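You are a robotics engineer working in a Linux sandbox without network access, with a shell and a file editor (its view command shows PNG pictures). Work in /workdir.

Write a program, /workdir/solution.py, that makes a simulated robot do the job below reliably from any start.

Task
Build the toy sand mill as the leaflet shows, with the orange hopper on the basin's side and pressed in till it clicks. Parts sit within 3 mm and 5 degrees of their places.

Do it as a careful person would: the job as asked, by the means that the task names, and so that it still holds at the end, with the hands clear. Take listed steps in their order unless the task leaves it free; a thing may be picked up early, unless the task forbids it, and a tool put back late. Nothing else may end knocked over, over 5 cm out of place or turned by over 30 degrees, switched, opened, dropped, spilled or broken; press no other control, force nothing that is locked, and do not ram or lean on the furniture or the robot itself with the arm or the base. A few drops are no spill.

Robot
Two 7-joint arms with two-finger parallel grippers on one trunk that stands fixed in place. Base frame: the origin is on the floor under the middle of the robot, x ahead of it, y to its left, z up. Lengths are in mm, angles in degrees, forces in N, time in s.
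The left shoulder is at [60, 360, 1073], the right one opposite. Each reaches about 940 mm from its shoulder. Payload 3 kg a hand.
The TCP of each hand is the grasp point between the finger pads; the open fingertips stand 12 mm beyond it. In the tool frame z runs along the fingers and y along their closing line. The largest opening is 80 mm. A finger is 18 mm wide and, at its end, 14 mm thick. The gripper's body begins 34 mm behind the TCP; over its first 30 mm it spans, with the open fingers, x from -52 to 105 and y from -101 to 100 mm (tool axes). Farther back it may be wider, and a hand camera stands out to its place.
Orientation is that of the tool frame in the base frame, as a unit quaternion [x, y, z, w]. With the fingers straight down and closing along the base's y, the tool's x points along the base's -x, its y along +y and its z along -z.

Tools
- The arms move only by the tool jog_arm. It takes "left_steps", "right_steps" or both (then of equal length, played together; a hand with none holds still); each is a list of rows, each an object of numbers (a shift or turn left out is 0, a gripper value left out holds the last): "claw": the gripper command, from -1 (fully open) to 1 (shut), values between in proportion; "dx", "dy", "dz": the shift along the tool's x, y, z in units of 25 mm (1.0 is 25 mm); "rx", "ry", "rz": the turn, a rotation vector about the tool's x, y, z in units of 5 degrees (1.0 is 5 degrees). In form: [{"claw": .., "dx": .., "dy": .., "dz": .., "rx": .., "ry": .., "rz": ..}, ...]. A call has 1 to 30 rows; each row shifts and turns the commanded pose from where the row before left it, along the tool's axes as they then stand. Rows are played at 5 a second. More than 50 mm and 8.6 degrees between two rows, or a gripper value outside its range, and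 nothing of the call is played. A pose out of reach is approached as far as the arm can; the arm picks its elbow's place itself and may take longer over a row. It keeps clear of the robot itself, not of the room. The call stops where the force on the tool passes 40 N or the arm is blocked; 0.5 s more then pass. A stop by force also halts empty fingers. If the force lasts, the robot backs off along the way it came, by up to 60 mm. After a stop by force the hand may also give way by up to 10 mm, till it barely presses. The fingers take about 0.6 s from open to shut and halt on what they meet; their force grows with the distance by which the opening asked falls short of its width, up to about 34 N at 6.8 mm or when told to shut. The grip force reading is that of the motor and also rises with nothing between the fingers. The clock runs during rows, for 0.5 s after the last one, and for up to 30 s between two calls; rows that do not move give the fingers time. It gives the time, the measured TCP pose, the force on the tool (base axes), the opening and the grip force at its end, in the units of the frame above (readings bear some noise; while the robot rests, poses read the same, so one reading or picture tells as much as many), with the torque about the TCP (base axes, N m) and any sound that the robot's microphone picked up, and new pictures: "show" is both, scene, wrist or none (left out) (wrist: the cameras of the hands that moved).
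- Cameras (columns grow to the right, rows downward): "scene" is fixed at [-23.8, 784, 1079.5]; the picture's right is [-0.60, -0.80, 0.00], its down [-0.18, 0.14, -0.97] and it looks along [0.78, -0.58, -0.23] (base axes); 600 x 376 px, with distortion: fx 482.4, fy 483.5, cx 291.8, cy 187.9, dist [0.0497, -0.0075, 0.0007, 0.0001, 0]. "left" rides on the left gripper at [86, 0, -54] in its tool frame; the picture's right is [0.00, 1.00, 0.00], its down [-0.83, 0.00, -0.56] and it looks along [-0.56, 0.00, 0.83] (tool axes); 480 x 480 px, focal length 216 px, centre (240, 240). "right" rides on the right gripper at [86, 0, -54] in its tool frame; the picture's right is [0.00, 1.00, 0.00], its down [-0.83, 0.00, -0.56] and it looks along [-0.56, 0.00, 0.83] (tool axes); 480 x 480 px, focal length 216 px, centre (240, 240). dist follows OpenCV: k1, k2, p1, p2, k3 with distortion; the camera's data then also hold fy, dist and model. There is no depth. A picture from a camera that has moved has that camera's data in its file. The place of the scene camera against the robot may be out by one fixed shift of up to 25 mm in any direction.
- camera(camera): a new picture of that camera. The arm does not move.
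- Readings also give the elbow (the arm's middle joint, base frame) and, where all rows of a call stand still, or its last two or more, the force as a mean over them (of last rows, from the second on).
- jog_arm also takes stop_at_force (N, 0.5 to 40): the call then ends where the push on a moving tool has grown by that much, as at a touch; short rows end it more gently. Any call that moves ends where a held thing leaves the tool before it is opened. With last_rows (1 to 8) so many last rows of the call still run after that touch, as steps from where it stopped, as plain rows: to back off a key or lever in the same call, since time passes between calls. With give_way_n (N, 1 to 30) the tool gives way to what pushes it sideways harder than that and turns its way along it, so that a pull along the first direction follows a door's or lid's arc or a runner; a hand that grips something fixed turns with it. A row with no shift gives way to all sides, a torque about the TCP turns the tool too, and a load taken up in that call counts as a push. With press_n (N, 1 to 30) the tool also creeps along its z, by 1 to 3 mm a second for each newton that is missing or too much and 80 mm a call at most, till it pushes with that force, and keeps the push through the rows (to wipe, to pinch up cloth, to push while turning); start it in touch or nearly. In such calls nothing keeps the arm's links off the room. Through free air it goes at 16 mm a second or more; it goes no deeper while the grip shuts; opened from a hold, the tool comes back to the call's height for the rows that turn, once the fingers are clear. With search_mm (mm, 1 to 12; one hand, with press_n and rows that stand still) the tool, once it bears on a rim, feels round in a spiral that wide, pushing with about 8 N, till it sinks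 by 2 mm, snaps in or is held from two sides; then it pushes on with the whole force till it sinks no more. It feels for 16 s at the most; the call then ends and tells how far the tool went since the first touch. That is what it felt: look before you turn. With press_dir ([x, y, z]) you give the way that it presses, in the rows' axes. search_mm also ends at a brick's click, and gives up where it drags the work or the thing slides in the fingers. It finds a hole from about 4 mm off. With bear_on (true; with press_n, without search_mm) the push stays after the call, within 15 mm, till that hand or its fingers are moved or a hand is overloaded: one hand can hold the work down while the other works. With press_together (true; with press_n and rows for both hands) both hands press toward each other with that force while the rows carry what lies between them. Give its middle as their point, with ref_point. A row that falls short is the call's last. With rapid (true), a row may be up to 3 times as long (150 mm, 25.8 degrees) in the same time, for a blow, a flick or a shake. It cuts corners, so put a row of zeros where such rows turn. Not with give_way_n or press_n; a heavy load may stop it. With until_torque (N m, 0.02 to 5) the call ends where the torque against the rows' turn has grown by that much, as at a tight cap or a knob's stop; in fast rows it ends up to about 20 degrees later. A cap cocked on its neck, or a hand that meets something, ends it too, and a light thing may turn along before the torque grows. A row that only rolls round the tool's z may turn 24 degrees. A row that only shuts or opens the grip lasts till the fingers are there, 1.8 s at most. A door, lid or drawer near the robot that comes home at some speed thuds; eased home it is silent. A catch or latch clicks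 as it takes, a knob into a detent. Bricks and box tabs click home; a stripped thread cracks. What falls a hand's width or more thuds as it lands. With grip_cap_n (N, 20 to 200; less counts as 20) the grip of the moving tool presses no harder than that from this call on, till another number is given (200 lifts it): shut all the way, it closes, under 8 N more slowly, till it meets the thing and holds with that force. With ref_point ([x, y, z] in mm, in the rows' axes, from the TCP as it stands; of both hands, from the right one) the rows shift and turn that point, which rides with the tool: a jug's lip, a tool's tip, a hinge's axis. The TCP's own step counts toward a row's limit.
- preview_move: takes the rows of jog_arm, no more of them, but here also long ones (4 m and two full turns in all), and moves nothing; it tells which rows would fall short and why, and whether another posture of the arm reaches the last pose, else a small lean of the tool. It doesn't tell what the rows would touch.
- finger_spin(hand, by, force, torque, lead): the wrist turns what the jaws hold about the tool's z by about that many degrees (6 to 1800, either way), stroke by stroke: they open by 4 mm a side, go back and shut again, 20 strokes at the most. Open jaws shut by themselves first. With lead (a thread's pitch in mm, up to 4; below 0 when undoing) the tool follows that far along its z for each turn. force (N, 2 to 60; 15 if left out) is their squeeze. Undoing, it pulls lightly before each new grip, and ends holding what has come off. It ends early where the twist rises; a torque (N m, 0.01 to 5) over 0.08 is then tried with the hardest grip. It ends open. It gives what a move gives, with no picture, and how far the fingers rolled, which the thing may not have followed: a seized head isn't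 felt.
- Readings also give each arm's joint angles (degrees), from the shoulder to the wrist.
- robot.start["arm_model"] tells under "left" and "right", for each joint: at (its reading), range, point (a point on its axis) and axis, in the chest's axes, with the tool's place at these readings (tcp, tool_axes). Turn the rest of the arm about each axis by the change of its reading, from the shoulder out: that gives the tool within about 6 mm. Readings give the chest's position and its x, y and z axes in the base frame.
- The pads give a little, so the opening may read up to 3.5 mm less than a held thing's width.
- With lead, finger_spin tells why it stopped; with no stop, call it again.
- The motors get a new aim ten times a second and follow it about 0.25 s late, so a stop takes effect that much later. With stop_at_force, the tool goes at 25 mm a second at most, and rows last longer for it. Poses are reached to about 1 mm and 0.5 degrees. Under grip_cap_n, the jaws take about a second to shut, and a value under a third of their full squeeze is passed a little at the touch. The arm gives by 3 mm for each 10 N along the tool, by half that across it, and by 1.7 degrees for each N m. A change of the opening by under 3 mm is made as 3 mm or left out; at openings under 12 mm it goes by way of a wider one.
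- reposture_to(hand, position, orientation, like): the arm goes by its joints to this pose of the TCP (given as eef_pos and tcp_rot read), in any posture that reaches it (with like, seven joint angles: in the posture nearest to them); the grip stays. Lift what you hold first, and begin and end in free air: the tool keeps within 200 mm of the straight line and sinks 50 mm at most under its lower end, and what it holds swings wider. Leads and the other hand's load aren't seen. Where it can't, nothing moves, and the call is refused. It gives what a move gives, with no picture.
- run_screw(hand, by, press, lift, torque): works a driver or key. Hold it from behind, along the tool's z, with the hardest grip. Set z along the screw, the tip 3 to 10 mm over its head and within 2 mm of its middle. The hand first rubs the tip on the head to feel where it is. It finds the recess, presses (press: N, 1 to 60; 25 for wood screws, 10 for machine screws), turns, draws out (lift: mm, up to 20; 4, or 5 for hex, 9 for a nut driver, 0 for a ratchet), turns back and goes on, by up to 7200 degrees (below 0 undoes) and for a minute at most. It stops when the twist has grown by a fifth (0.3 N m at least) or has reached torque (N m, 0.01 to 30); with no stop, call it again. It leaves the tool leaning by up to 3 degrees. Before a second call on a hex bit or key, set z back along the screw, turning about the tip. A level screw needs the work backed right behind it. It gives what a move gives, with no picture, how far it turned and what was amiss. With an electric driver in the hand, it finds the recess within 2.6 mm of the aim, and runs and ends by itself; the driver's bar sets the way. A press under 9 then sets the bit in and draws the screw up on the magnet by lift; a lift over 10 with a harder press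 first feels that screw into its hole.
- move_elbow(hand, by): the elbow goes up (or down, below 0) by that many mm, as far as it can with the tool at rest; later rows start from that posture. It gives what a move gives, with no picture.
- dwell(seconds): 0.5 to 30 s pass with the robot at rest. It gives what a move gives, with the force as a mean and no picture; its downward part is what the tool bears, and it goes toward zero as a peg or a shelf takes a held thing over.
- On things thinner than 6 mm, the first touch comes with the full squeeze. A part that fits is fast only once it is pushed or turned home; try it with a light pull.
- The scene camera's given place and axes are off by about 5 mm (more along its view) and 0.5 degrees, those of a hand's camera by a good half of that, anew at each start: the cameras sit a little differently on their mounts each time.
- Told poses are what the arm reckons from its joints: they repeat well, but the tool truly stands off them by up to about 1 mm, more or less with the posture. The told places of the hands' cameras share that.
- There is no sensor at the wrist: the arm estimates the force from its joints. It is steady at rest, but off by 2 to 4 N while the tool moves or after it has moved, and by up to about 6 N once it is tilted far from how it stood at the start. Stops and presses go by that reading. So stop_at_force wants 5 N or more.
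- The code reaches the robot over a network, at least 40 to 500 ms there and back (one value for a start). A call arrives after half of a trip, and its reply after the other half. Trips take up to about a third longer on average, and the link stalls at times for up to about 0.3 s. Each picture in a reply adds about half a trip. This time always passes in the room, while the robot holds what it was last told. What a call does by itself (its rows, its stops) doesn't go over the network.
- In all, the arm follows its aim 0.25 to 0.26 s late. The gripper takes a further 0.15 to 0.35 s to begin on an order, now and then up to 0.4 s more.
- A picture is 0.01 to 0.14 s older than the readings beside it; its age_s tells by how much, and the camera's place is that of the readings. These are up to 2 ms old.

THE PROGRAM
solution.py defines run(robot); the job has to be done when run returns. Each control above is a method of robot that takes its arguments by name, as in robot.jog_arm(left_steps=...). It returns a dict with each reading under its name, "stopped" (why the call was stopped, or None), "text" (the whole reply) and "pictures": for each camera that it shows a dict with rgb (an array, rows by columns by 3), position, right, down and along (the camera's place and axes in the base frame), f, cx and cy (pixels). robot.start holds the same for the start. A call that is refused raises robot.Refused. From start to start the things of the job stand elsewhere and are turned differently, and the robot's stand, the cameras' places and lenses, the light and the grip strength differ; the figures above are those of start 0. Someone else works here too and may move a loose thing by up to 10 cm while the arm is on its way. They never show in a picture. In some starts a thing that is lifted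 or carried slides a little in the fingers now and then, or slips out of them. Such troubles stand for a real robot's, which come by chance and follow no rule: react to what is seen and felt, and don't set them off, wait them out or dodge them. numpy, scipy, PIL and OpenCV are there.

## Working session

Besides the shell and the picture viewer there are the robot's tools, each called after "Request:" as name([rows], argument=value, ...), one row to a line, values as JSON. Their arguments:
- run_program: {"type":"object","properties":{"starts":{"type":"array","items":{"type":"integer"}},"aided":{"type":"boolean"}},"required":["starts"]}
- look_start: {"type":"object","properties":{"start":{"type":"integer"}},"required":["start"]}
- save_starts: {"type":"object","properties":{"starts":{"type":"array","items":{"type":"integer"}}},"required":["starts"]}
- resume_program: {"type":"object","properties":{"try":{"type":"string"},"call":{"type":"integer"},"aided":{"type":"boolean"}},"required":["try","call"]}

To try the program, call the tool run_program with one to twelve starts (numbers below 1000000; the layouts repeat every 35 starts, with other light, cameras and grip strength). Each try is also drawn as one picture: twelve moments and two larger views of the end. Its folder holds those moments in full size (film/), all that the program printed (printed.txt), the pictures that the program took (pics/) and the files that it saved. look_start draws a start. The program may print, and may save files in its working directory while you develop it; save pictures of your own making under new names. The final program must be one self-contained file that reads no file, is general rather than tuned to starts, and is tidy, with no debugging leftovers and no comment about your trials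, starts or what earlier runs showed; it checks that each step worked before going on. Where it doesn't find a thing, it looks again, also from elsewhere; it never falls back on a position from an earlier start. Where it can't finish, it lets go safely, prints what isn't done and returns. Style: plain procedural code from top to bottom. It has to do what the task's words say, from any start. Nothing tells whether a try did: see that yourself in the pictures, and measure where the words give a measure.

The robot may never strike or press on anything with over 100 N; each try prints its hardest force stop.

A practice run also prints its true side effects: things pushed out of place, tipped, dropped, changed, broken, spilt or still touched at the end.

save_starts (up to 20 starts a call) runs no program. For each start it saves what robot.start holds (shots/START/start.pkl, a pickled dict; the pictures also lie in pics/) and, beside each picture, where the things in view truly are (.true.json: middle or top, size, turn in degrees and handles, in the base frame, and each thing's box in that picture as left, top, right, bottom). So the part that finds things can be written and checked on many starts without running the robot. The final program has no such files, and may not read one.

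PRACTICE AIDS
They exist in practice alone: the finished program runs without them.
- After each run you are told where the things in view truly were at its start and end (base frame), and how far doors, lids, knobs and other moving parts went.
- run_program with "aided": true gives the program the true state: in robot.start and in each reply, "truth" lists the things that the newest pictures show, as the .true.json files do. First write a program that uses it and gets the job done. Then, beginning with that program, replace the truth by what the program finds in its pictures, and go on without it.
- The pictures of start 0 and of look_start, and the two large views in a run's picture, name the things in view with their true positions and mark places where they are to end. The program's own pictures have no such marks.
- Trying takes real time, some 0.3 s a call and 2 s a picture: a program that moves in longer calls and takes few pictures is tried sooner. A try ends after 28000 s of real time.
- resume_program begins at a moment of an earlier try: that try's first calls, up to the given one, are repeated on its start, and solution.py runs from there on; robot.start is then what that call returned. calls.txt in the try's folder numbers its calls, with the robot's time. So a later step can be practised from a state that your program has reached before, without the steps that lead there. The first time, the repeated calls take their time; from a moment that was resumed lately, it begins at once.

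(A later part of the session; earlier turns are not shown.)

```bash
cd /workdir && grep -E "PLAN|hunt|PRINT" runs/022_start135/log.txt | tail -60; wc -l src/*.py
```

```text
     hunt flag mid [684.0, 169.6, 745.0] yaw 173.2 tilt 90.0 0.74 | true [684.0, 170.0, 745.0] yaw 173.0 tilt 90 z [730.0, 761.0]
PLAN flag mid [684.0, 169.6, 745.0] yaw 173.2 tilt 90.0 right width 20 lean 135 cost 15.2 to [685.0, 45.0, 747.1] yaw 90.0 tilt 90.0 False
PRINT Setback: the flag left its place
     hunt flag mid [683.3, 170.3, 745.2] yaw 173.0 tilt 89.1 0.73 | true [684.0, 170.0, 745.0] yaw 173.0 tilt 90 z [730.0, 761.0]
PLAN flag mid [683.3, 170.3, 745.2] yaw 173.0 tilt 89.1 right width 20 lean 120 cost 14.3 to [685.0, 45.0, 747.1] yaw -135.0 tilt 90.0 False
     hunt flag mid [649.4, 69.0, 745.2] yaw -135.0 tilt 89.8 0.84 | true [649.0, 70.0, 745.0] yaw -135.0 tilt 90 z [730.0, 761.0]
PLAN flag mid [649.4, 69.0, 745.2] yaw -135.0 tilt 89.8 right width 20 lean 75 cost 9.3 to [685.0, 45.0, 747.1] yaw -45.0 tilt 90.0 False
     hunt flag mid [660.8, 9.4, 745.0] yaw -44.5 tilt 89.9 0.84 | true [660.0, 10.0, 745.0] yaw -44.0 tilt 90 z [730.0, 761.0]
PLAN flag mid [660.8, 9.4, 745.0] yaw -44.5 tilt 89.9 left width 20 lean 45 cost 5.1 to [685.0, 255.0, 739.5] yaw -62.4 tilt 15.0 False
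     hunt flag mid [651.4, 198.6, 745.0] yaw -52.6 tilt 87.8 0.82 | true [652.0, 198.0, 745.0] yaw -51.0 tilt 90 z [730.0, 761.0]
PLAN drag flag mid [651.4, 198.6, 745.0] yaw -52.6 tilt 87.8 left [664.3, 214.5, 771.6] yaw 45.0 tilt 150.0 [34.6, 36.1]
     hunt flag mid [662.9, 201.5, 745.0] yaw -49.2 tilt 90.6 0.8 | true [663.0, 202.0, 745.0] yaw -49.0 tilt 90 z [730.0, 761.0]
PLAN drag flag mid [662.9, 201.5, 745.0] yaw -49.2 tilt 90.6 left [671.9, 220.7, 770.2] yaw 30.0 tilt 150.0 [17.8, 46.7]
     hunt flag mid [679.8, 238.3, 752.9] yaw -48.3 tilt 90.3 0.75 | true [681.0, 238.0, 752.0] yaw -49.0 tilt 90 z [734.0, 771.0]
PLAN drag flag mid [679.8, 238.3, 752.9] yaw -48.3 tilt 90.3 left [690.9, 252.9, 770.3] yaw 45.0 tilt 150.0 [8.0, -49.4]
     hunt flag mid [695.3, 201.7, 745.3] yaw -51.7 tilt 89.3 0.8 | true [696.0, 202.0, 746.0] yaw -52.0 tilt 90 z [733.0, 760.0]
PLAN drag flag mid [695.3, 201.7, 745.3] yaw -51.7 tilt 89.3 left [705.4, 220.6, 770.2] yaw 60.0 tilt 150.0 [4.1, -49.8]
     hunt flag mid [698.1, 191.2, 746.1] yaw -52.1 tilt 90.1 0.8 | true [698.0, 191.0, 746.0] yaw -52.0 tilt 90 z [733.0, 760.0]
PLAN drag flag mid [698.1, 191.2, 746.1] yaw -52.1 tilt 90.1 left [709.8, 207.7, 770.1] yaw 30.0 tilt 150.0 [-23.3, 44.3]
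     hunt flag mid [680.7, 225.5, 752.6] yaw 126.6 tilt 89.6 0.77 | true [681.0, 226.0, 752.0] yaw 127.0 tilt 90 z [734.0, 771.0]
PLAN drag flag mid [680.7, 225.5, 752.6] yaw 126.6 tilt 89.6 left [700.4, 233.8, 770.6] yaw 60.0 tilt 150.0 [5.6, -49.7]
     hunt flag mid [703.9, 176.8, 745.6] yaw -55.1 tilt 88.9 0.82 | true [704.0, 177.0, 746.0] yaw -55.0 tilt 90 z [733.0, 760.0]
PLAN drag flag mid [703.9, 176.8, 745.6] yaw -55.1 tilt 88.9 left [715.0, 195.2, 770.3] yaw 30.0 tilt 150.0 [-22.5, 44.6]
     hunt flag mid [688.5, 206.8, 753.4] yaw 124.2 tilt 89.3 0.77 | true [689.0, 207.0, 754.0] yaw 125.0 tilt 90 z [734.0, 775.0]
PLAN flag mid [688.5, 206.8, 753.4] yaw 124.2 tilt 89.3 left width 20 lean 120 cost 13.5 to [685.0, 45.0, 747.1] yaw -45.0 tilt 90.0 False
     hunt flag mid [731.6, 58.4, 745.0] yaw -44.3 tilt 90.5 0.84 | true [732.0, 58.0, 745.0] yaw -44.0 tilt 90 z [730.0, 761.0]
PLAN flag mid [731.6, 58.4, 745.0] yaw -44.3 tilt 90.5 right width 20 lean 90 cost 8.4 to [685.0, 45.0, 747.1] yaw 135.0 tilt 90.0 False
     hunt flag mid [649.1, 21.7, 745.3] yaw 135.4 tilt 90.0 0.86 | true [649.0, 23.0, 745.0] yaw 135.0 tilt 90 z [730.0, 761.0]
PLAN flag mid [649.1, 21.7, 745.3] yaw 135.4 tilt 90.0 left width 20 lean 45 cost 5.1 to [685.0, 255.0, 739.5] yaw 152.4 tilt 15.0 False
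     hunt flag mid [627.4, 224.7, 745.3] yaw 142.7 tilt 89.2 0.84 | true [628.0, 225.0, 745.0] yaw 142.0 tilt 90 z [730.0, 761.0]
PLAN flag mid [627.4, 224.7, 745.3] yaw 142.7 tilt 89.2 left width 20 lean 120 cost 13.4 to [685.0, 45.0, 747.1] yaw -45.0 tilt 90.0 False
     hunt flag mid [720.9, 69.6, 744.9] yaw -44.4 tilt 90.1 0.83 | true [721.0, 70.0, 745.0] yaw -45.0 tilt 90 z [730.0, 761.0]
PLAN flag mid [720.9, 69.6, 744.9] yaw -44.4 tilt 90.1 right width 20 lean 90 cost 8.3 to [685.0, 45.0, 747.1] yaw 135.0 tilt 90.0 False
     hunt flag mid [649.0, 21.1, 744.9] yaw 135.0 tilt 89.9 0.86 | true [649.0, 22.0, 745.0] yaw 135.0 tilt 90 z [730.0, 761.0]
PLAN flag mid [649.0, 21.1, 744.9] yaw 135.0 tilt 89.9 left width 20 lean 45 cost 5.1 to [685.0, 255.0, 739.5] yaw 152.4 tilt 15.0 False
     hunt flag mid [628.7, 223.7, 745.1] yaw 142.6 tilt 89.3 0.85 | true [629.0, 224.0, 745.0] yaw 142.0 tilt 90 z [730.0, 761.0]
PLAN flag mid [628.7, 223.7, 745.1] yaw 142.6 tilt 89.3 left width 20 lean 120 cost 13.4 to [685.0, 45.0, 747.1] yaw -45.0 tilt 90.0 False
     hunt flag mid [721.8, 69.5, 744.9] yaw -44.9 tilt 90.0 0.83 | true [722.0, 70.0, 745.0] yaw -45.0 tilt 90 z [730.0, 761.0]
PLAN flag mid [721.8, 69.5, 744.9] yaw -44.9 tilt 90.0 right width 20 lean 90 cost 8.3 to [685.0, 45.0, 747.1] yaw 135.0 tilt 90.0 False
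     hunt flag mid [649.5, 21.0, 745.3] yaw 134.9 tilt 90.0 0.87 | true [649.0, 22.0, 745.0] yaw 135.0 tilt 90 z [730.0, 761.0]
PLAN flag mid [649.5, 21.0, 745.3] yaw 134.9 tilt 90.0 left width 20 lean 45 cost 5.1 to [685.0, 255.0, 739.5] yaw 152.4 tilt 15.0 False
     hunt flag mid [626.5, 222.3, 745.3] yaw 143.2 tilt 89.4 0.83 | true [627.0, 222.0, 745.0] yaw 143.0 tilt 90 z [730.0, 761.0]
PLAN flag mid [626.5, 222.3, 745.3] yaw 143.2 tilt 89.4 left width 20 lean 120 cost 14.4 to [685.0, 45.0, 747.1] yaw -45.0 tilt 90.0 False
     hunt flag mid [720.9, 69.0, 744.9] yaw -44.2 tilt 90.3 0.84 | true [721.0, 69.0, 745.0] yaw -44.0 tilt 90 z [730.0, 761.0]
PLAN flag mid [720.9, 69.0, 744.9] yaw -44.2 tilt 90.3 right width 20 lean 90 cost 8.4 to [685.0, 45.0, 747.1] yaw 135.0 tilt 90.0 False
     hunt flag mid [650.0, 20.5, 745.2] yaw 135.2 tilt 89.8 0.83 | true [650.0, 21.0, 745.0] yaw 135.0 tilt 90 z [730.0, 761.0]
PLAN flag mid [650.0, 20.5, 745.2] yaw 135.2 tilt 89.8 left width 20 lean 45 cost 5.1 to [685.0, 255.0, 739.5] yaw 152.4 tilt 15.0 False
     hunt flag mid [626.7, 219.2, 744.9] yaw 144.0 tilt 89.5 0.84 | true [627.0, 219.0, 745.0] yaw 144.0 tilt 90 z [730.0, 761.0]
PLAN flag mid [626.7, 219.2, 744.9] yaw 144.0 tilt 89.5 left width 20 lean 120 cost 14.4 to [685.0, 45.0, 747.1] yaw -45.0 tilt 90.0 False
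     hunt flag mid [721.8, 69.7, 745.2] yaw -44.1 tilt 90.5 0.85 | true [722.0, 70.0, 745.0] yaw -44.0 tilt 90 z [730.0, 761.0]
PLAN flag mid [721.8, 69.7, 745.2] yaw -44.1 tilt 90.5 right width 20 lean 90 cost 8.4 to [685.0, 45.0, 747.1] yaw 135.0 tilt 90.0 False
     hunt flag mid [649.7, 20.6, 745.1] yaw 135.1 tilt 89.7 0.86 | true [649.0, 21.0, 745.0] yaw 135.0 tilt 90 z [730.0, 761.0]
PLAN flag mid [649.7, 20.6, 745.1] yaw 135.1 tilt 89.7 left width 20 lean 45 cost 5.1 to [685.0, 255.0, 739.5] yaw 152.4 tilt 15.0 False
     hunt flag mid [666.6, 186.8, 744.6] yaw -40.4 tilt 90.2 0.84 | true [667.0, 187.0, 745.0] yaw -41.0 tilt 90 z [730.0, 761.0]
PLAN flag mid [666.6, 186.8, 744.6] yaw -40.4 tilt 90.2 left width 20 lean 120 cost 13.5 to [685.0, 45.0, 747.1] yaw 135.0 tilt 90.0 False
     hunt flag mid [709.0, 81.4, 745.1] yaw 135.5 tilt 90.0 0.77 | true [709.0, 81.0, 745.0] yaw 135.0 tilt 90 z [730.0, 761.0]
PLAN flag mid [709.0, 81.4, 745.1] yaw 135.5 tilt 90.0 right width 20 lean 90 cost 8.4 to [685.0, 45.0, 747.1] yaw -45.0 tilt 90.0 False
     hunt flag mid [662.6, 9.3, 745.0] yaw -44.5 tilt 89.8 0.86 | true [662.0, 10.0, 745.0] yaw -44.0 tilt 90 z [730.0, 761.0]
PLAN flag mid [662.6, 9.3, 745.0] yaw -44.5 tilt 89.8 left width 20 lean 45 cost 5.1 to [685.0, 255.0, 739.5] yaw -62.4 tilt 15.0 False
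PRINT Not done: the flag is not in its place.
  104 src/00_head.py
  234 src/10_shapes.py
  316 src/20_vision.py
  164 src/30_find.py
  122 src/40_arm.py
  336 src/50_plan.py
  478 src/60_task.py
 1754 total
```

```bash
cd /workdir && cat src/60_task.py
```

```text
def loose_parts(world):
    return [thing for thing in others_than(world, *world["mill"]) if thing["kind"] not in ("ball", "leaflet")]


def steps_ahead(world):
    """The parts still to be added, as things that stand in their places."""
    base = world["mill"][0]["pose"]
    return [{"kind": kind, "pose": base @ place} for kind, _, place in STEPS[len(world["mill"]) - 1:]]


def stand(world, thing):
    """Levels a thing that stands upright on the table. Returns whether it does."""
    kind, up, centre = thing["kind"], upward_axis(thing), shift(*middle_of(thing))
    level = centre @ tilted_onto(-up) @ inverse(centre) @ thing["pose"]
    stands = angle_between(up, UP) < 6 and abs(world["table"] - lowest(kind, level)) < 4
    if stands:
        put(world, thing, grounded(kind, level, world["table"]))
    return stands


def plan_aside(world, thing, keep_free=()):
    """Plans to move a part to where it can be had when its turn comes, away from the given things."""
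    ahead = steps_ahead(world)
    last = max(k for k, step in enumerate(ahead) if step["kind"] == thing["kind"])
    zones = [{"kind": "ball", "pose": shift(*other["pose"][:2, 3], world["table"])} for other in keep_free]
    return plan(world, thing, ahead[last]["pose"], ahead[:last] + zones)


def plan_next(world, thing):
    """Plans to build a part in if it is its turn, else to move it aside."""
    step = steps_ahead(world)[0]
    return plan(world, thing, step["pose"]) if step["kind"] == thing["kind"] else plan_aside(world, thing)


def with_room(world, thing, planner):
    """The planner's move for a part or, where neighbours hem the part in, a move that takes one of them away."""
    move, removed = planner(world, thing), []
    eased, centres = move["cost"], np.array([middle_of(thing), world["mill"][0]["pose"][:3, 3]])
    for neighbour in sorted(loose_parts(world), key=lambda part: min(norm(centres - middle_of(part)) * [1, 1.5]))[1:]:
        if eased + REGRIP * len(removed) < move["cost"] or REGRIP * (len(removed) + 1) > move["cost"]:
            break
        removed.append(neighbour)
        eased = planner({**world, "things": others_than(world, *removed)}, thing)["cost"]
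    for neighbour in reversed(removed if eased + REGRIP * len(removed) < move["cost"] else []):
        aside = plan_aside(world, neighbour, [thing, neighbour])
        if aside["cost"] + eased < move["cost"]:
            return {**aside, "cost": aside["cost"] + eased}
    return move


def next_move(world):
    """The leaflet's next step, unless a part lies amiss or would be hemmed in by the growing mill."""
    ahead, loose = steps_ahead(world), loose_parts(world)
    fixed = others_than(world, *loose)
    maps = [relief(world, fixed + ahead[:count]) for count in range(len(ahead))]
    urgent = [(thing, plan_next) for thing in sorted(loose, key=lambda part: -middle_of(part)[2])
              if not stand(world, thing)]
    for thing in loose:
        last = max(k for k, step in enumerate(ahead) if step["kind"] == thing["kind"])
        now, soon, then = (grip_costs(world, maps[count], thing["kind"], [thing["pose"]]).min()
                           for count in (0, min(1, last), last))
        if then > now + REGRIP and soon > now + 0.3:
            urgent.append((thing, plan_aside))
    for thing, planner in urgent:
        move = with_room(world, thing, planner)
        if np.isfinite(move["cost"]):
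            return move
    due, name = [thing for thing in loose if thing["kind"] == ahead[0]["kind"]], NAMES[ahead[0]["kind"]]
    require(due, f"the {name} is not in sight")
    move = min((with_room(world, thing, plan_next) for thing in due), key=lambda move: move["cost"])
    if np.isinf(move["cost"]):
        for thing in due:
            thing["lost"] = True
        raise Setback(f"there is no way to get at the {name}")
    return move


# ---------------------------------------------------------------- moving about and keeping watch

def travel(world, hand, goal, opening=None):
    """Goes up and across to the goal, or as far above it as is clear of all things, if there is a way."""
    if world["busy"] != hand:
        park(world, world["busy"])
        world["busy"] = hand
    points, step = [hand_points(round(opening_of(world, hand))), hand_points(opening or 0)], 45
    if world["held"]:
        load = carry(world["held"]["in_hand"], shape(world["held"]["kind"])["cloud"])
        points, step = points + [load, load - 15 * goal[2, :3]], 20
    maps = relief(world, others_than(world, world["held"]))
    if any(thing["lost"] for thing in world["things"]):
        maps = maps.clip(world["table"] + (300 if world["mill"][-1]["lost"] else 110))
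    path = route(world, maps, hand, goal, np.vstack(points))
    if path:
        require(not jog(world, hand, path[:1], step=20), "the hand was stopped on its way up")
        for leg in np.array_split(path[1:], 1 + len(path) // 18):
            require(not jog(world, hand, leg, step, opening=opening, still=2), "the hand was stopped on its way")
            straighten(world, hand)
    return bool(path)


def park(world, hand):
    require(travel(world, hand, hand_pose(world["chest"] + [350, SIDE[hand] * 480, 30], 0), 80),
            f"the {hand} hand has no way back")


def look_over(world):
    """Views of the whole table from high up."""
    views = []
    for hand in (OTHER[world["busy"]], world["busy"]):
        for aside, yaw in ((480, -35), (170, 0)):
            place = world["chest"] + [510, SIDE[hand] * aside, -10]
            if travel(world, hand, hand_pose(place, SIDE[hand] * yaw, 10), 80):
                views.append(look(world, hand))
    return views


def look_around(world, point, hand=None, sides=(-70, 0, 70)):
    """Views of a place from several sides, and after each setback from other ones."""
    hand = hand or min(HANDS, key=lambda h: norm(point - shoulder(world, h)) + 150 * (h != world["busy"]))
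    place, views = [*point[:2], max(world["table"] + 170, point[2] + 70)], []
    yaw = bearing(point - shoulder(world, hand)) - SIDE[hand] * 40 * (max(world["setbacks"] - 1, 0) % 4)
    for side in sides:
        for back in (50, 130, 210, 320):
            if travel(world, hand, hand_pose(place, yaw + side) @ shift(back), 80):
                views.append(look(world, hand))
                break
    return views


def survey(world):
    """Finds the table, the cameras' true mounts and the things."""
    views = [make_view(world, hand, world["robot"].start["pictures"][hand]) for hand in HANDS]
    calibrate(world, views, (14, 10, 7, 5, 3, 3))
    views += look_over(world)
    world["table"] = guess_table(views) + 3
    for batch in (world["things"][:5], world["things"]):
        for thing in batch:
            if thing["lost"]:
                hunt(world, thing, views)
        calibrate(world, views, (8, 6, 4, 3, 3, 2, 2))
    places = np.array([thing["pose"][:3, 3] for thing in loose_parts(world)])
    require(len(places) > 3, "the mill's parts are not in sight")
    for hand in (world["busy"], OTHER[world["busy"]]):
        nearest = np.argsort(norm(places - shoulder(world, hand)))[:4]
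        views += look_around(world, places[nearest].mean(axis=0) + 120 * UP, hand, (-80, 80))
    calibrate(world, views, (6, 4, 3, 3, 2, 2))
    for thing in world["things"]:
        if thing["lost"]:
            hunt(world, thing, views)
    world["tabletop"] = ConvexHull([thing["pose"][:2, 3] for thing in others_than(world)]).equations


def follow(world, thing, views):
    """Fits a loose thing, or the base with all that is built on it, to new views. Returns the likeness."""
    fit(world, body_of(world, thing), views, ON_TABLE if stand(world, thing) else LYING, (9, 6, 4, 3, 2, 2))
    return likeness(world, body_of(world, thing), views)


def doubted(world, pose):
    """Glare or shadow can hide a thing, so one that has turned up again where it was missed is trusted."""
    return any(gap(pose, other)[0] < 6 for other in world["doubts"])


def review(world, views, target):
    """Checks whether the things around the hand's target still are where they were. Names those that are gone."""
    names = []
    for thing in others_than(world, target, *world["mill"][1:]):
        body, before = body_of(world, thing), thing["pose"]
        near = [view for view in views if norm((before - view["tool"])[:2, 3]) < 260]
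        coloured, seen, facing = sum((colour_share(world, v, part) for v in near for part in body), np.zeros(3))
        if thing["kind"] == "leaflet" or doubted(world, before) or seen < 300 or likeness(world, body, near) > 0.4:
            continue
        match, plain = follow(world, thing, near), seen > max(0.65 * facing, 800)
        if match < 0.3 and (coloured < 0.4 * seen or (plain and thing["kind"] != "ball")):
            put(world, thing, before, lost=True)
            world["doubts"].append(before)
            names.append(NAMES[thing["kind"]])
        elif match < 0.7 or not plain:
            put(world, thing, before)
    return names


def keep_watch(world, view, target):
    gone = review(world, [view], target)
    require(not gone, f"the {' and the '.join(gone)} left its place")


def find_again(world, thing):
    """Looks for a lost thing around where it was last, then all over the table, then at its likeliest place."""
    last, views = thing["pose"], []
    for everywhere in (False, True, False):
        x, y = middle_of(thing)[:2]
        if everywhere:
            hunt(world, thing, views + look_over(world), fallen=True)
        elif x > WORKSPACE[0]:
            views = look_around(world, np.array([x, y, world["table"]]))
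            require(views, f"there is no way to look for the {NAMES[thing['kind']]}")
            review(world, views, thing)
            hunt(world, thing, views, (x - 220, y - 220, x + 220, y + 220), fallen=True)
        if not thing["lost"]:
            return
    put(world, thing, last, lost=True)


# ---------------------------------------------------------------- picking and placing

FIRM = slack_of(0.3, 0.3, 0.2, 0.3, 0.2, 0.7)
SLIDING = slack_of(3, 0.4, 5, 1, 4, 1)
PLAY = slack_of(0.5, 0.5, 0.2, 0.1, 0.1, 0.7)
ENTRY = 12


def sight(world, move, view):
    """Finds the part to be picked in a view. Returns the tool's pose for the grip."""
    thing, grip, before = move["thing"], move["grip"], move["thing"]["pose"]
    match = follow(world, thing, [view])
    if match < 0.4:
        put(world, thing, before, lost=not doubted(world, before) or match < 0.2 - 0.05 * world["setbacks"])
        world["doubts"].append(before)
    require(not thing["lost"], f"the {NAMES[thing['kind']]} left its place")
    tool = nearest_twin(thing["kind"], thing["pose"], move["from"]) @ grip["pose"]
    distance, angle = gap(tool, move["from"] @ grip["pose"])
    require(distance < 6 and angle < 10, f"the {NAMES[thing['kind']]} stands a little elsewhere")
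    return raised(tool, max(0, world["table"] + 2 - carry(tool, hand_points(grip["opening"]))[:, 2].min()))


def pick_up(world, move):
    thing, hand, grip = move["thing"], move["hand"], move["grip"]
    name, thing["pose"] = NAMES[thing["kind"]], move["from"]
    require(travel(world, hand, entry_to(thing["pose"] @ grip["pose"]), grip["opening"]),
            f"there is no way to the {name}")
    view = look(world, hand)
    tool = sight(world, move, view)
    keep_watch(world, view, thing)
    way_in = [raised(entry_to(tool), view["tool"][2, 3] - entry_to(tool)[2, 3]), entry_to(tool), tool]
    jog(world, hand, way_in, step=8, stop_at_force=8)
    # From this close the flag's pole hides its pennant, and the hand's shadow its foot.
    if thing["kind"] != "flag":
        tool = sight(world, move, look(world, hand))
    off = inverse(tool_pose(world, hand)) @ tool
    thing["in_hand"] = shift(y=-off[1, 3]) @ inverse(tool_pose(world, hand)) @ thing["pose"]
    if norm(off[:3, 3]) < 4:
        set_fingers(world, hand, 0)
    thing["width"], thing["opening"] = opening_of(world, hand), grip["opening"]
    if abs(thing["width"] - grip["width"] + 0.5) > 3.5:
        thing["lost"] = True
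        world["misses"].append(grip)
        set_fingers(world, hand, grip["opening"])
        raise Setback(f"the fingers missed the {name}")
    world["held"] = thing
    jog(world, hand, [raised(world["aim"][hand], 16)], step=6)


def measure_held(world, view):
    """Finds how the held part sits in the fingers. Returns whether that is known well enough to build it in."""
    thing, tool = world["held"], view["tool"]
    hidden = colour_share(world, view, thing)[1] < 0.45 * colour_share({"things": []}, view, thing)[1]
    if hidden:
        return True
    frame, gripped = tool @ turn("y", bearing(tool[2, [2, 0]])), thing["pose"]
    as_gripped = likeness(world, [thing], [view])
    fit(world, [thing], [view], FIRM, (7, 5, 4, 3, 2), frame)
    settled, as_settled, support = thing["pose"], likeness(world, [thing], [view]), edge_support(world, thing, view)
    guesses = [frame @ shift(z=-down) @ turn("y", swing) @ inverse(frame) @ gripped
               for swing in (0, 12, -12) for down in (0, 7, 14, 21, 28, -7, -14)]
    at_best = best_fit(world, thing, [view], guesses, SLIDING, frame)
    slid = at_best > max(as_gripped, as_settled, 0.3) + 0.2
    if slid and edge_support(world, thing, view) > support:
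        thing["in_hand"] = inverse(tool) @ thing["pose"]
    elif as_settled > max(as_gripped + 0.05, 0.25) and thing["kind"] not in ("flag", "hopper"):
        thing["in_hand"] = inverse(tool) @ settled
    thing["pose"] = tool @ thing["in_hand"]
    if slid:
        return thing["width"] > 20 and thing["kind"] != "hopper"
    return max(as_gripped, as_settled) > 0.2 or world["setbacks"] > 1


def bring_over(world, hand, goals):
    """Carries the held part to above the handiest of some poses, and returns that pose."""
    thing = world["held"]
    twins = np.array([goal @ twin for goal in goals for twin in symmetries(thing["kind"])]).reshape(-1, 4, 4)
    tools = raised(twins @ inverse(thing["in_hand"]), 2)
    costs = pose_costs(world, relief(world, others_than(world, thing)), hand, tools, thing["opening"])
    costs += [0.001 * sum(gap(tool, world["aim"][hand])) for tool in tools]
    for k in np.argsort(costs)[:4]:
        if np.isfinite(costs[k]) and travel(world, hand, raised(tools[k], 25)):
            return twins[k]
    raise Setback(f"there is no way to put the {NAMES[thing['kind']]} down")


def let_go(world, hand):
    thing, world["held"] = world["held"], None
    thing["pose"] = tool_pose(world, hand) @ thing["in_hand"]
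    set_fingers(world, hand, thing["opening"])
    jog(world, hand, [raised(world["aim"][hand], 55)], step=8, still=1)


def set_down(world, hand, goals):
    """Lowers the held part till it touches the table and lets it go."""
    thing = world["held"]
    goal = bring_over(world, hand, goals)
    view = look(world, hand)
    measure_held(world, view)
    keep_watch(world, view, thing)
    tool = goal @ inverse(thing["in_hand"])
    jog(world, hand, [raised(tool, view["tool"][2, 3] - tool[2, 3]), raised(tool, 8)], step=8, stop_at_force=7)
    require(gap(tool, tool_pose(world, hand))[0] < 25 + 5 * world["setbacks"],
            f"something lies under the {NAMES[thing['kind']]}")
    jog(world, hand, [raised(tool, -8)], step=1.2, stop_at_force=5)
    let_go(world, hand)
    thing["lost"] = follow(world, thing, [look(world, hand)]) < CONVINCING or not stand(world, thing)


def set_aside(world):
    """Puts the held part on a free piece of table, as upright as the grip allows."""
    thing, hand = world["held"], world["busy"]
    tools = np.array(symmetries(thing["kind"])) @ inverse(thing["in_hand"])
    rest, _ = max(landings(thing["kind"]), key=lambda way: is_sound(way[0] @ tools, thing["opening"], 0).any())
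    spots = free_spots(world, relief(world, others_than(world, thing)), thing["kind"])
    set_down(world, hand, [shift(*spot, world["table"]) @ turn("z", yaw) @ rest for spot in spots
                           if norm(spot - tool_pose(world, hand)[:2, 3]) > 40 * (world["setbacks"] - 1)
                           for yaw in range(0, 360, 90)])


def drag(world, move):
    thing, hand, before = move["thing"], move["hand"], move["thing"]["pose"]
    require(travel(world, hand, raised(move["tool"], 30), 0), f"there is no way to the {NAMES[thing['kind']]}")
    thing["lost"] = follow(world, thing, [look(world, hand)]) < 0.3 or gap(before, thing["pose"])[0] > 6
    require(not thing["lost"], f"the {NAMES[thing['kind']]} left its place")
    jog(world, hand, [raised(move["tool"], -6)], step=3, stop_at_force=5)
    if gap(move["tool"], tool_pose(world, hand))[0] < 12:
        press(world, hand, 6, [move["way"] @ world["aim"][hand]], step=3)
    thing["lost"] = True
    jog(world, hand, [raised(world["aim"][hand], 55)], step=8)


def locate(world, view, place):
    """Where the next part's place lies, going most by the parts that bear it."""
    mill = world["mill"]
    match = follow(world, mill[0], [view])
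    bearers = [part for part in mill
               if part["kind"] == STEPS[len(mill) - 1][1] and part["place"][1, 3] * place[1, 3] > -PEG_Y]
    fit(world, bearers, [view], PLAY, (3, 2, 2), mill[0]["pose"] @ place)
    seat = bearers[0]["pose"] @ inverse(bearers[0]["place"]) @ place
    return seat, max(match, likeness(world, bearers, [view]))


def line_up(world, hand, place, height):
    """Looks at the held part and its place, and brings it to that height above. Returns the seated tool's pose."""
    thing, view, base = world["held"], look(world, hand), world["mill"][0]
    require(measure_held(world, view), f"the {NAMES[thing['kind']]} slid in the fingers")
    if place[2, 3] < BLUE_TOP:
        keep_watch(world, view, thing)
    seat, match = locate(world, view, place)
    if match < 0.3 and sum(colour_share(world, view, part)[1] for part in world["mill"]) > 2000:
        put(world, base, base["pose"], lost=True)
        raise Setback("the mill left its place")
    tool = seat @ inverse(thing["in_hand"])
    above = raised(tool, max(height, view["tool"][2, 3] - tool[2, 3]))
    jog(world, hand, [above, raised(tool, height)], step=6, still=1, stop_at_force=7)
    return tool


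def press(world, hand, force, goals=(), **options):
    jog(world, hand, goals, press_n=force, press_dir=(-world["aim"][hand][2, :3]).tolist(), **options)


def insert(world, hand, place):
    """Pushes the held part home in its place, feeling for it where it catches."""
    thing = world["held"]
    # The flag's socket overhangs the bridge's legs, so a push on it would tip the bridge.
    spare = 2 * (thing["kind"] == "flag")
    for attempt in range(4):
        line_up(world, hand, place, ENTRY + 5)
        tool = line_up(world, hand, place, ENTRY + 3)
        jog(world, hand, [raised(tool, spare - 1.5)], step=2, stop_at_force=7)
        if tool_pose(world, hand)[2, 3] > tool[2, 3] + spare + 1:
            press(world, hand, 8, still=8)
        if attempt > 1 and tool_pose(world, hand)[2, 3] > tool[2, 3] + 5:
            press(world, hand, 10, still=3, search_mm=2 * attempt - 1)
        if thing["kind"] == "hopper" and tool_pose(world, hand)[2, 3] < tool[2, 3] + 6:
            for force in (20, 30, 30):
                press(world, hand, force, still=12)
                if world["reading"].get("heard"):
                    return
        view = look(world, hand)
        measure_held(world, view)
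        if thing["kind"] != "hopper" and thing["pose"][2, 3] < locate(world, view, place)[0][2, 3] + 3:
            return
        jog(world, hand, [raised(world["aim"][hand], 10)], step=4, still=1)
    raise Setback(f"the {NAMES[thing['kind']]} does not go home")


def misfit(world, thing, views, seat):
    """Fits a part on its own. Returns its distance and its angle from its seat, and its likeness."""
    spins = thing["kind"] == "wheel"
    guesses = [seat @ turn("y", spin) for spin in (range(0, 60, 8) if spins else [0])]
    match = best_fit(world, thing, views, guesses, slack_of(1, 1, 2, 1, 8 if spins else 1, 4), seat)
    distance, angle = gap(nearest_twin(thing["kind"], thing["pose"], seat), seat)
    return distance, angle_between(thing["pose"][:3, 1], seat[:3, 1]) if spins else angle, match


def add_to_mill(world, hand):
    """Puts the held part in its place in the mill, lets go and checks that it sits right."""
    thing, base = world["held"], world["mill"][0]
    kind, _, place = STEPS[len(world["mill"]) - 1]
    place = inverse(base["pose"]) @ bring_over(world, hand, [base["pose"] @ place])
    insert(world, hand, place)
    let_go(world, hand)
    views = [look(world, hand)]
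    for last in (False, True):
        if last:
            views += look_around(world, middle_of(thing), hand)
        follow(world, base, views)
        distance, angle, match = misfit(world, thing, views, base["pose"] @ place)
        sits = kind == "hopper" or (distance < 3 and angle < 3 and match > 0.45)
        if sits and (last or kind != "flag"):
            thing["place"] = inverse(base["pose"]) @ thing["pose"] if kind == "wheel" else place
            world["mill"].append(thing)
            return
    thing["lost"] = match < 0.45
    raise Setback(f"the {NAMES[kind]} does not sit right")


def make_a_move(world):
    """Puts right what the last setback left, then brings one part nearer to its place."""
    if world["held"]:
        set_aside(world)
    parts = [thing for thing in world["things"] if thing["kind"] not in ("ball", "leaflet")]
    while any(thing["lost"] for thing in parts):
        parts.sort(key=lambda thing: (thing["lost"], thing["kind"] == "base"))
        find_again(world, parts.pop())
        require(not world["mill"][0]["lost"], "the mill is not in sight")
    move = next_move(world)
    if not move["grip"]:
        drag(world, move)
        return
    pick_up(world, move)
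    if move["final"]:
        add_to_mill(world, move["hand"])
    else:
        set_down(world, move["hand"], [move["to"]])


def withdraw(world):
    if world["held"]:
        set_aside(world)
    park(world, world["busy"])


def persist(world, action, tries):
    """Does something, and again after each setback. Returns whether it worked."""
    for world["setbacks"] in range(tries):
        try:
            action(world)
            return True
        except (Setback, world["robot"].Refused) as trouble:
            print("Setback:", trouble)
    return False


def run(robot):
    kinds = ["leaflet", "green", "green", "blue", "blue", "wheel", "wheel", "ball", "base", "hopper",
             "strainer", "bridge", "flag"]
    things = [{"kind": kind, "pose": np.eye(4), "place": np.eye(4), "lost": True} for kind in kinds]
    world = {"robot": robot, "reading": robot.start, "arm": robot.start["arm_model"],
             "chest": np.array(robot.start["chest position"], float), "busy": "right", "held": None,
             "mount": {hand: nominal_mount(hand) for hand in HANDS},
             "cast": {hand: colour_cast(robot.start["pictures"][hand]) for hand in HANDS},
             "table": 0, "doubts": [], "misses": [], "things": things, "mill": [things[kinds.index("base")]]}
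    world["aim"] = {hand: tool_pose(world, hand) for hand in HANDS}
    going = persist(world, survey, 3)
    for _ in range(40):
        if going and len(world["mill"]) <= len(STEPS):
            going = persist(world, make_a_move, 10)
    persist(world, withdraw, 3)
    for kind, _, _ in STEPS[len(world["mill"]) - 1:]:
        print(f"Not done: the {NAMES[kind]} is not in its place.")
```

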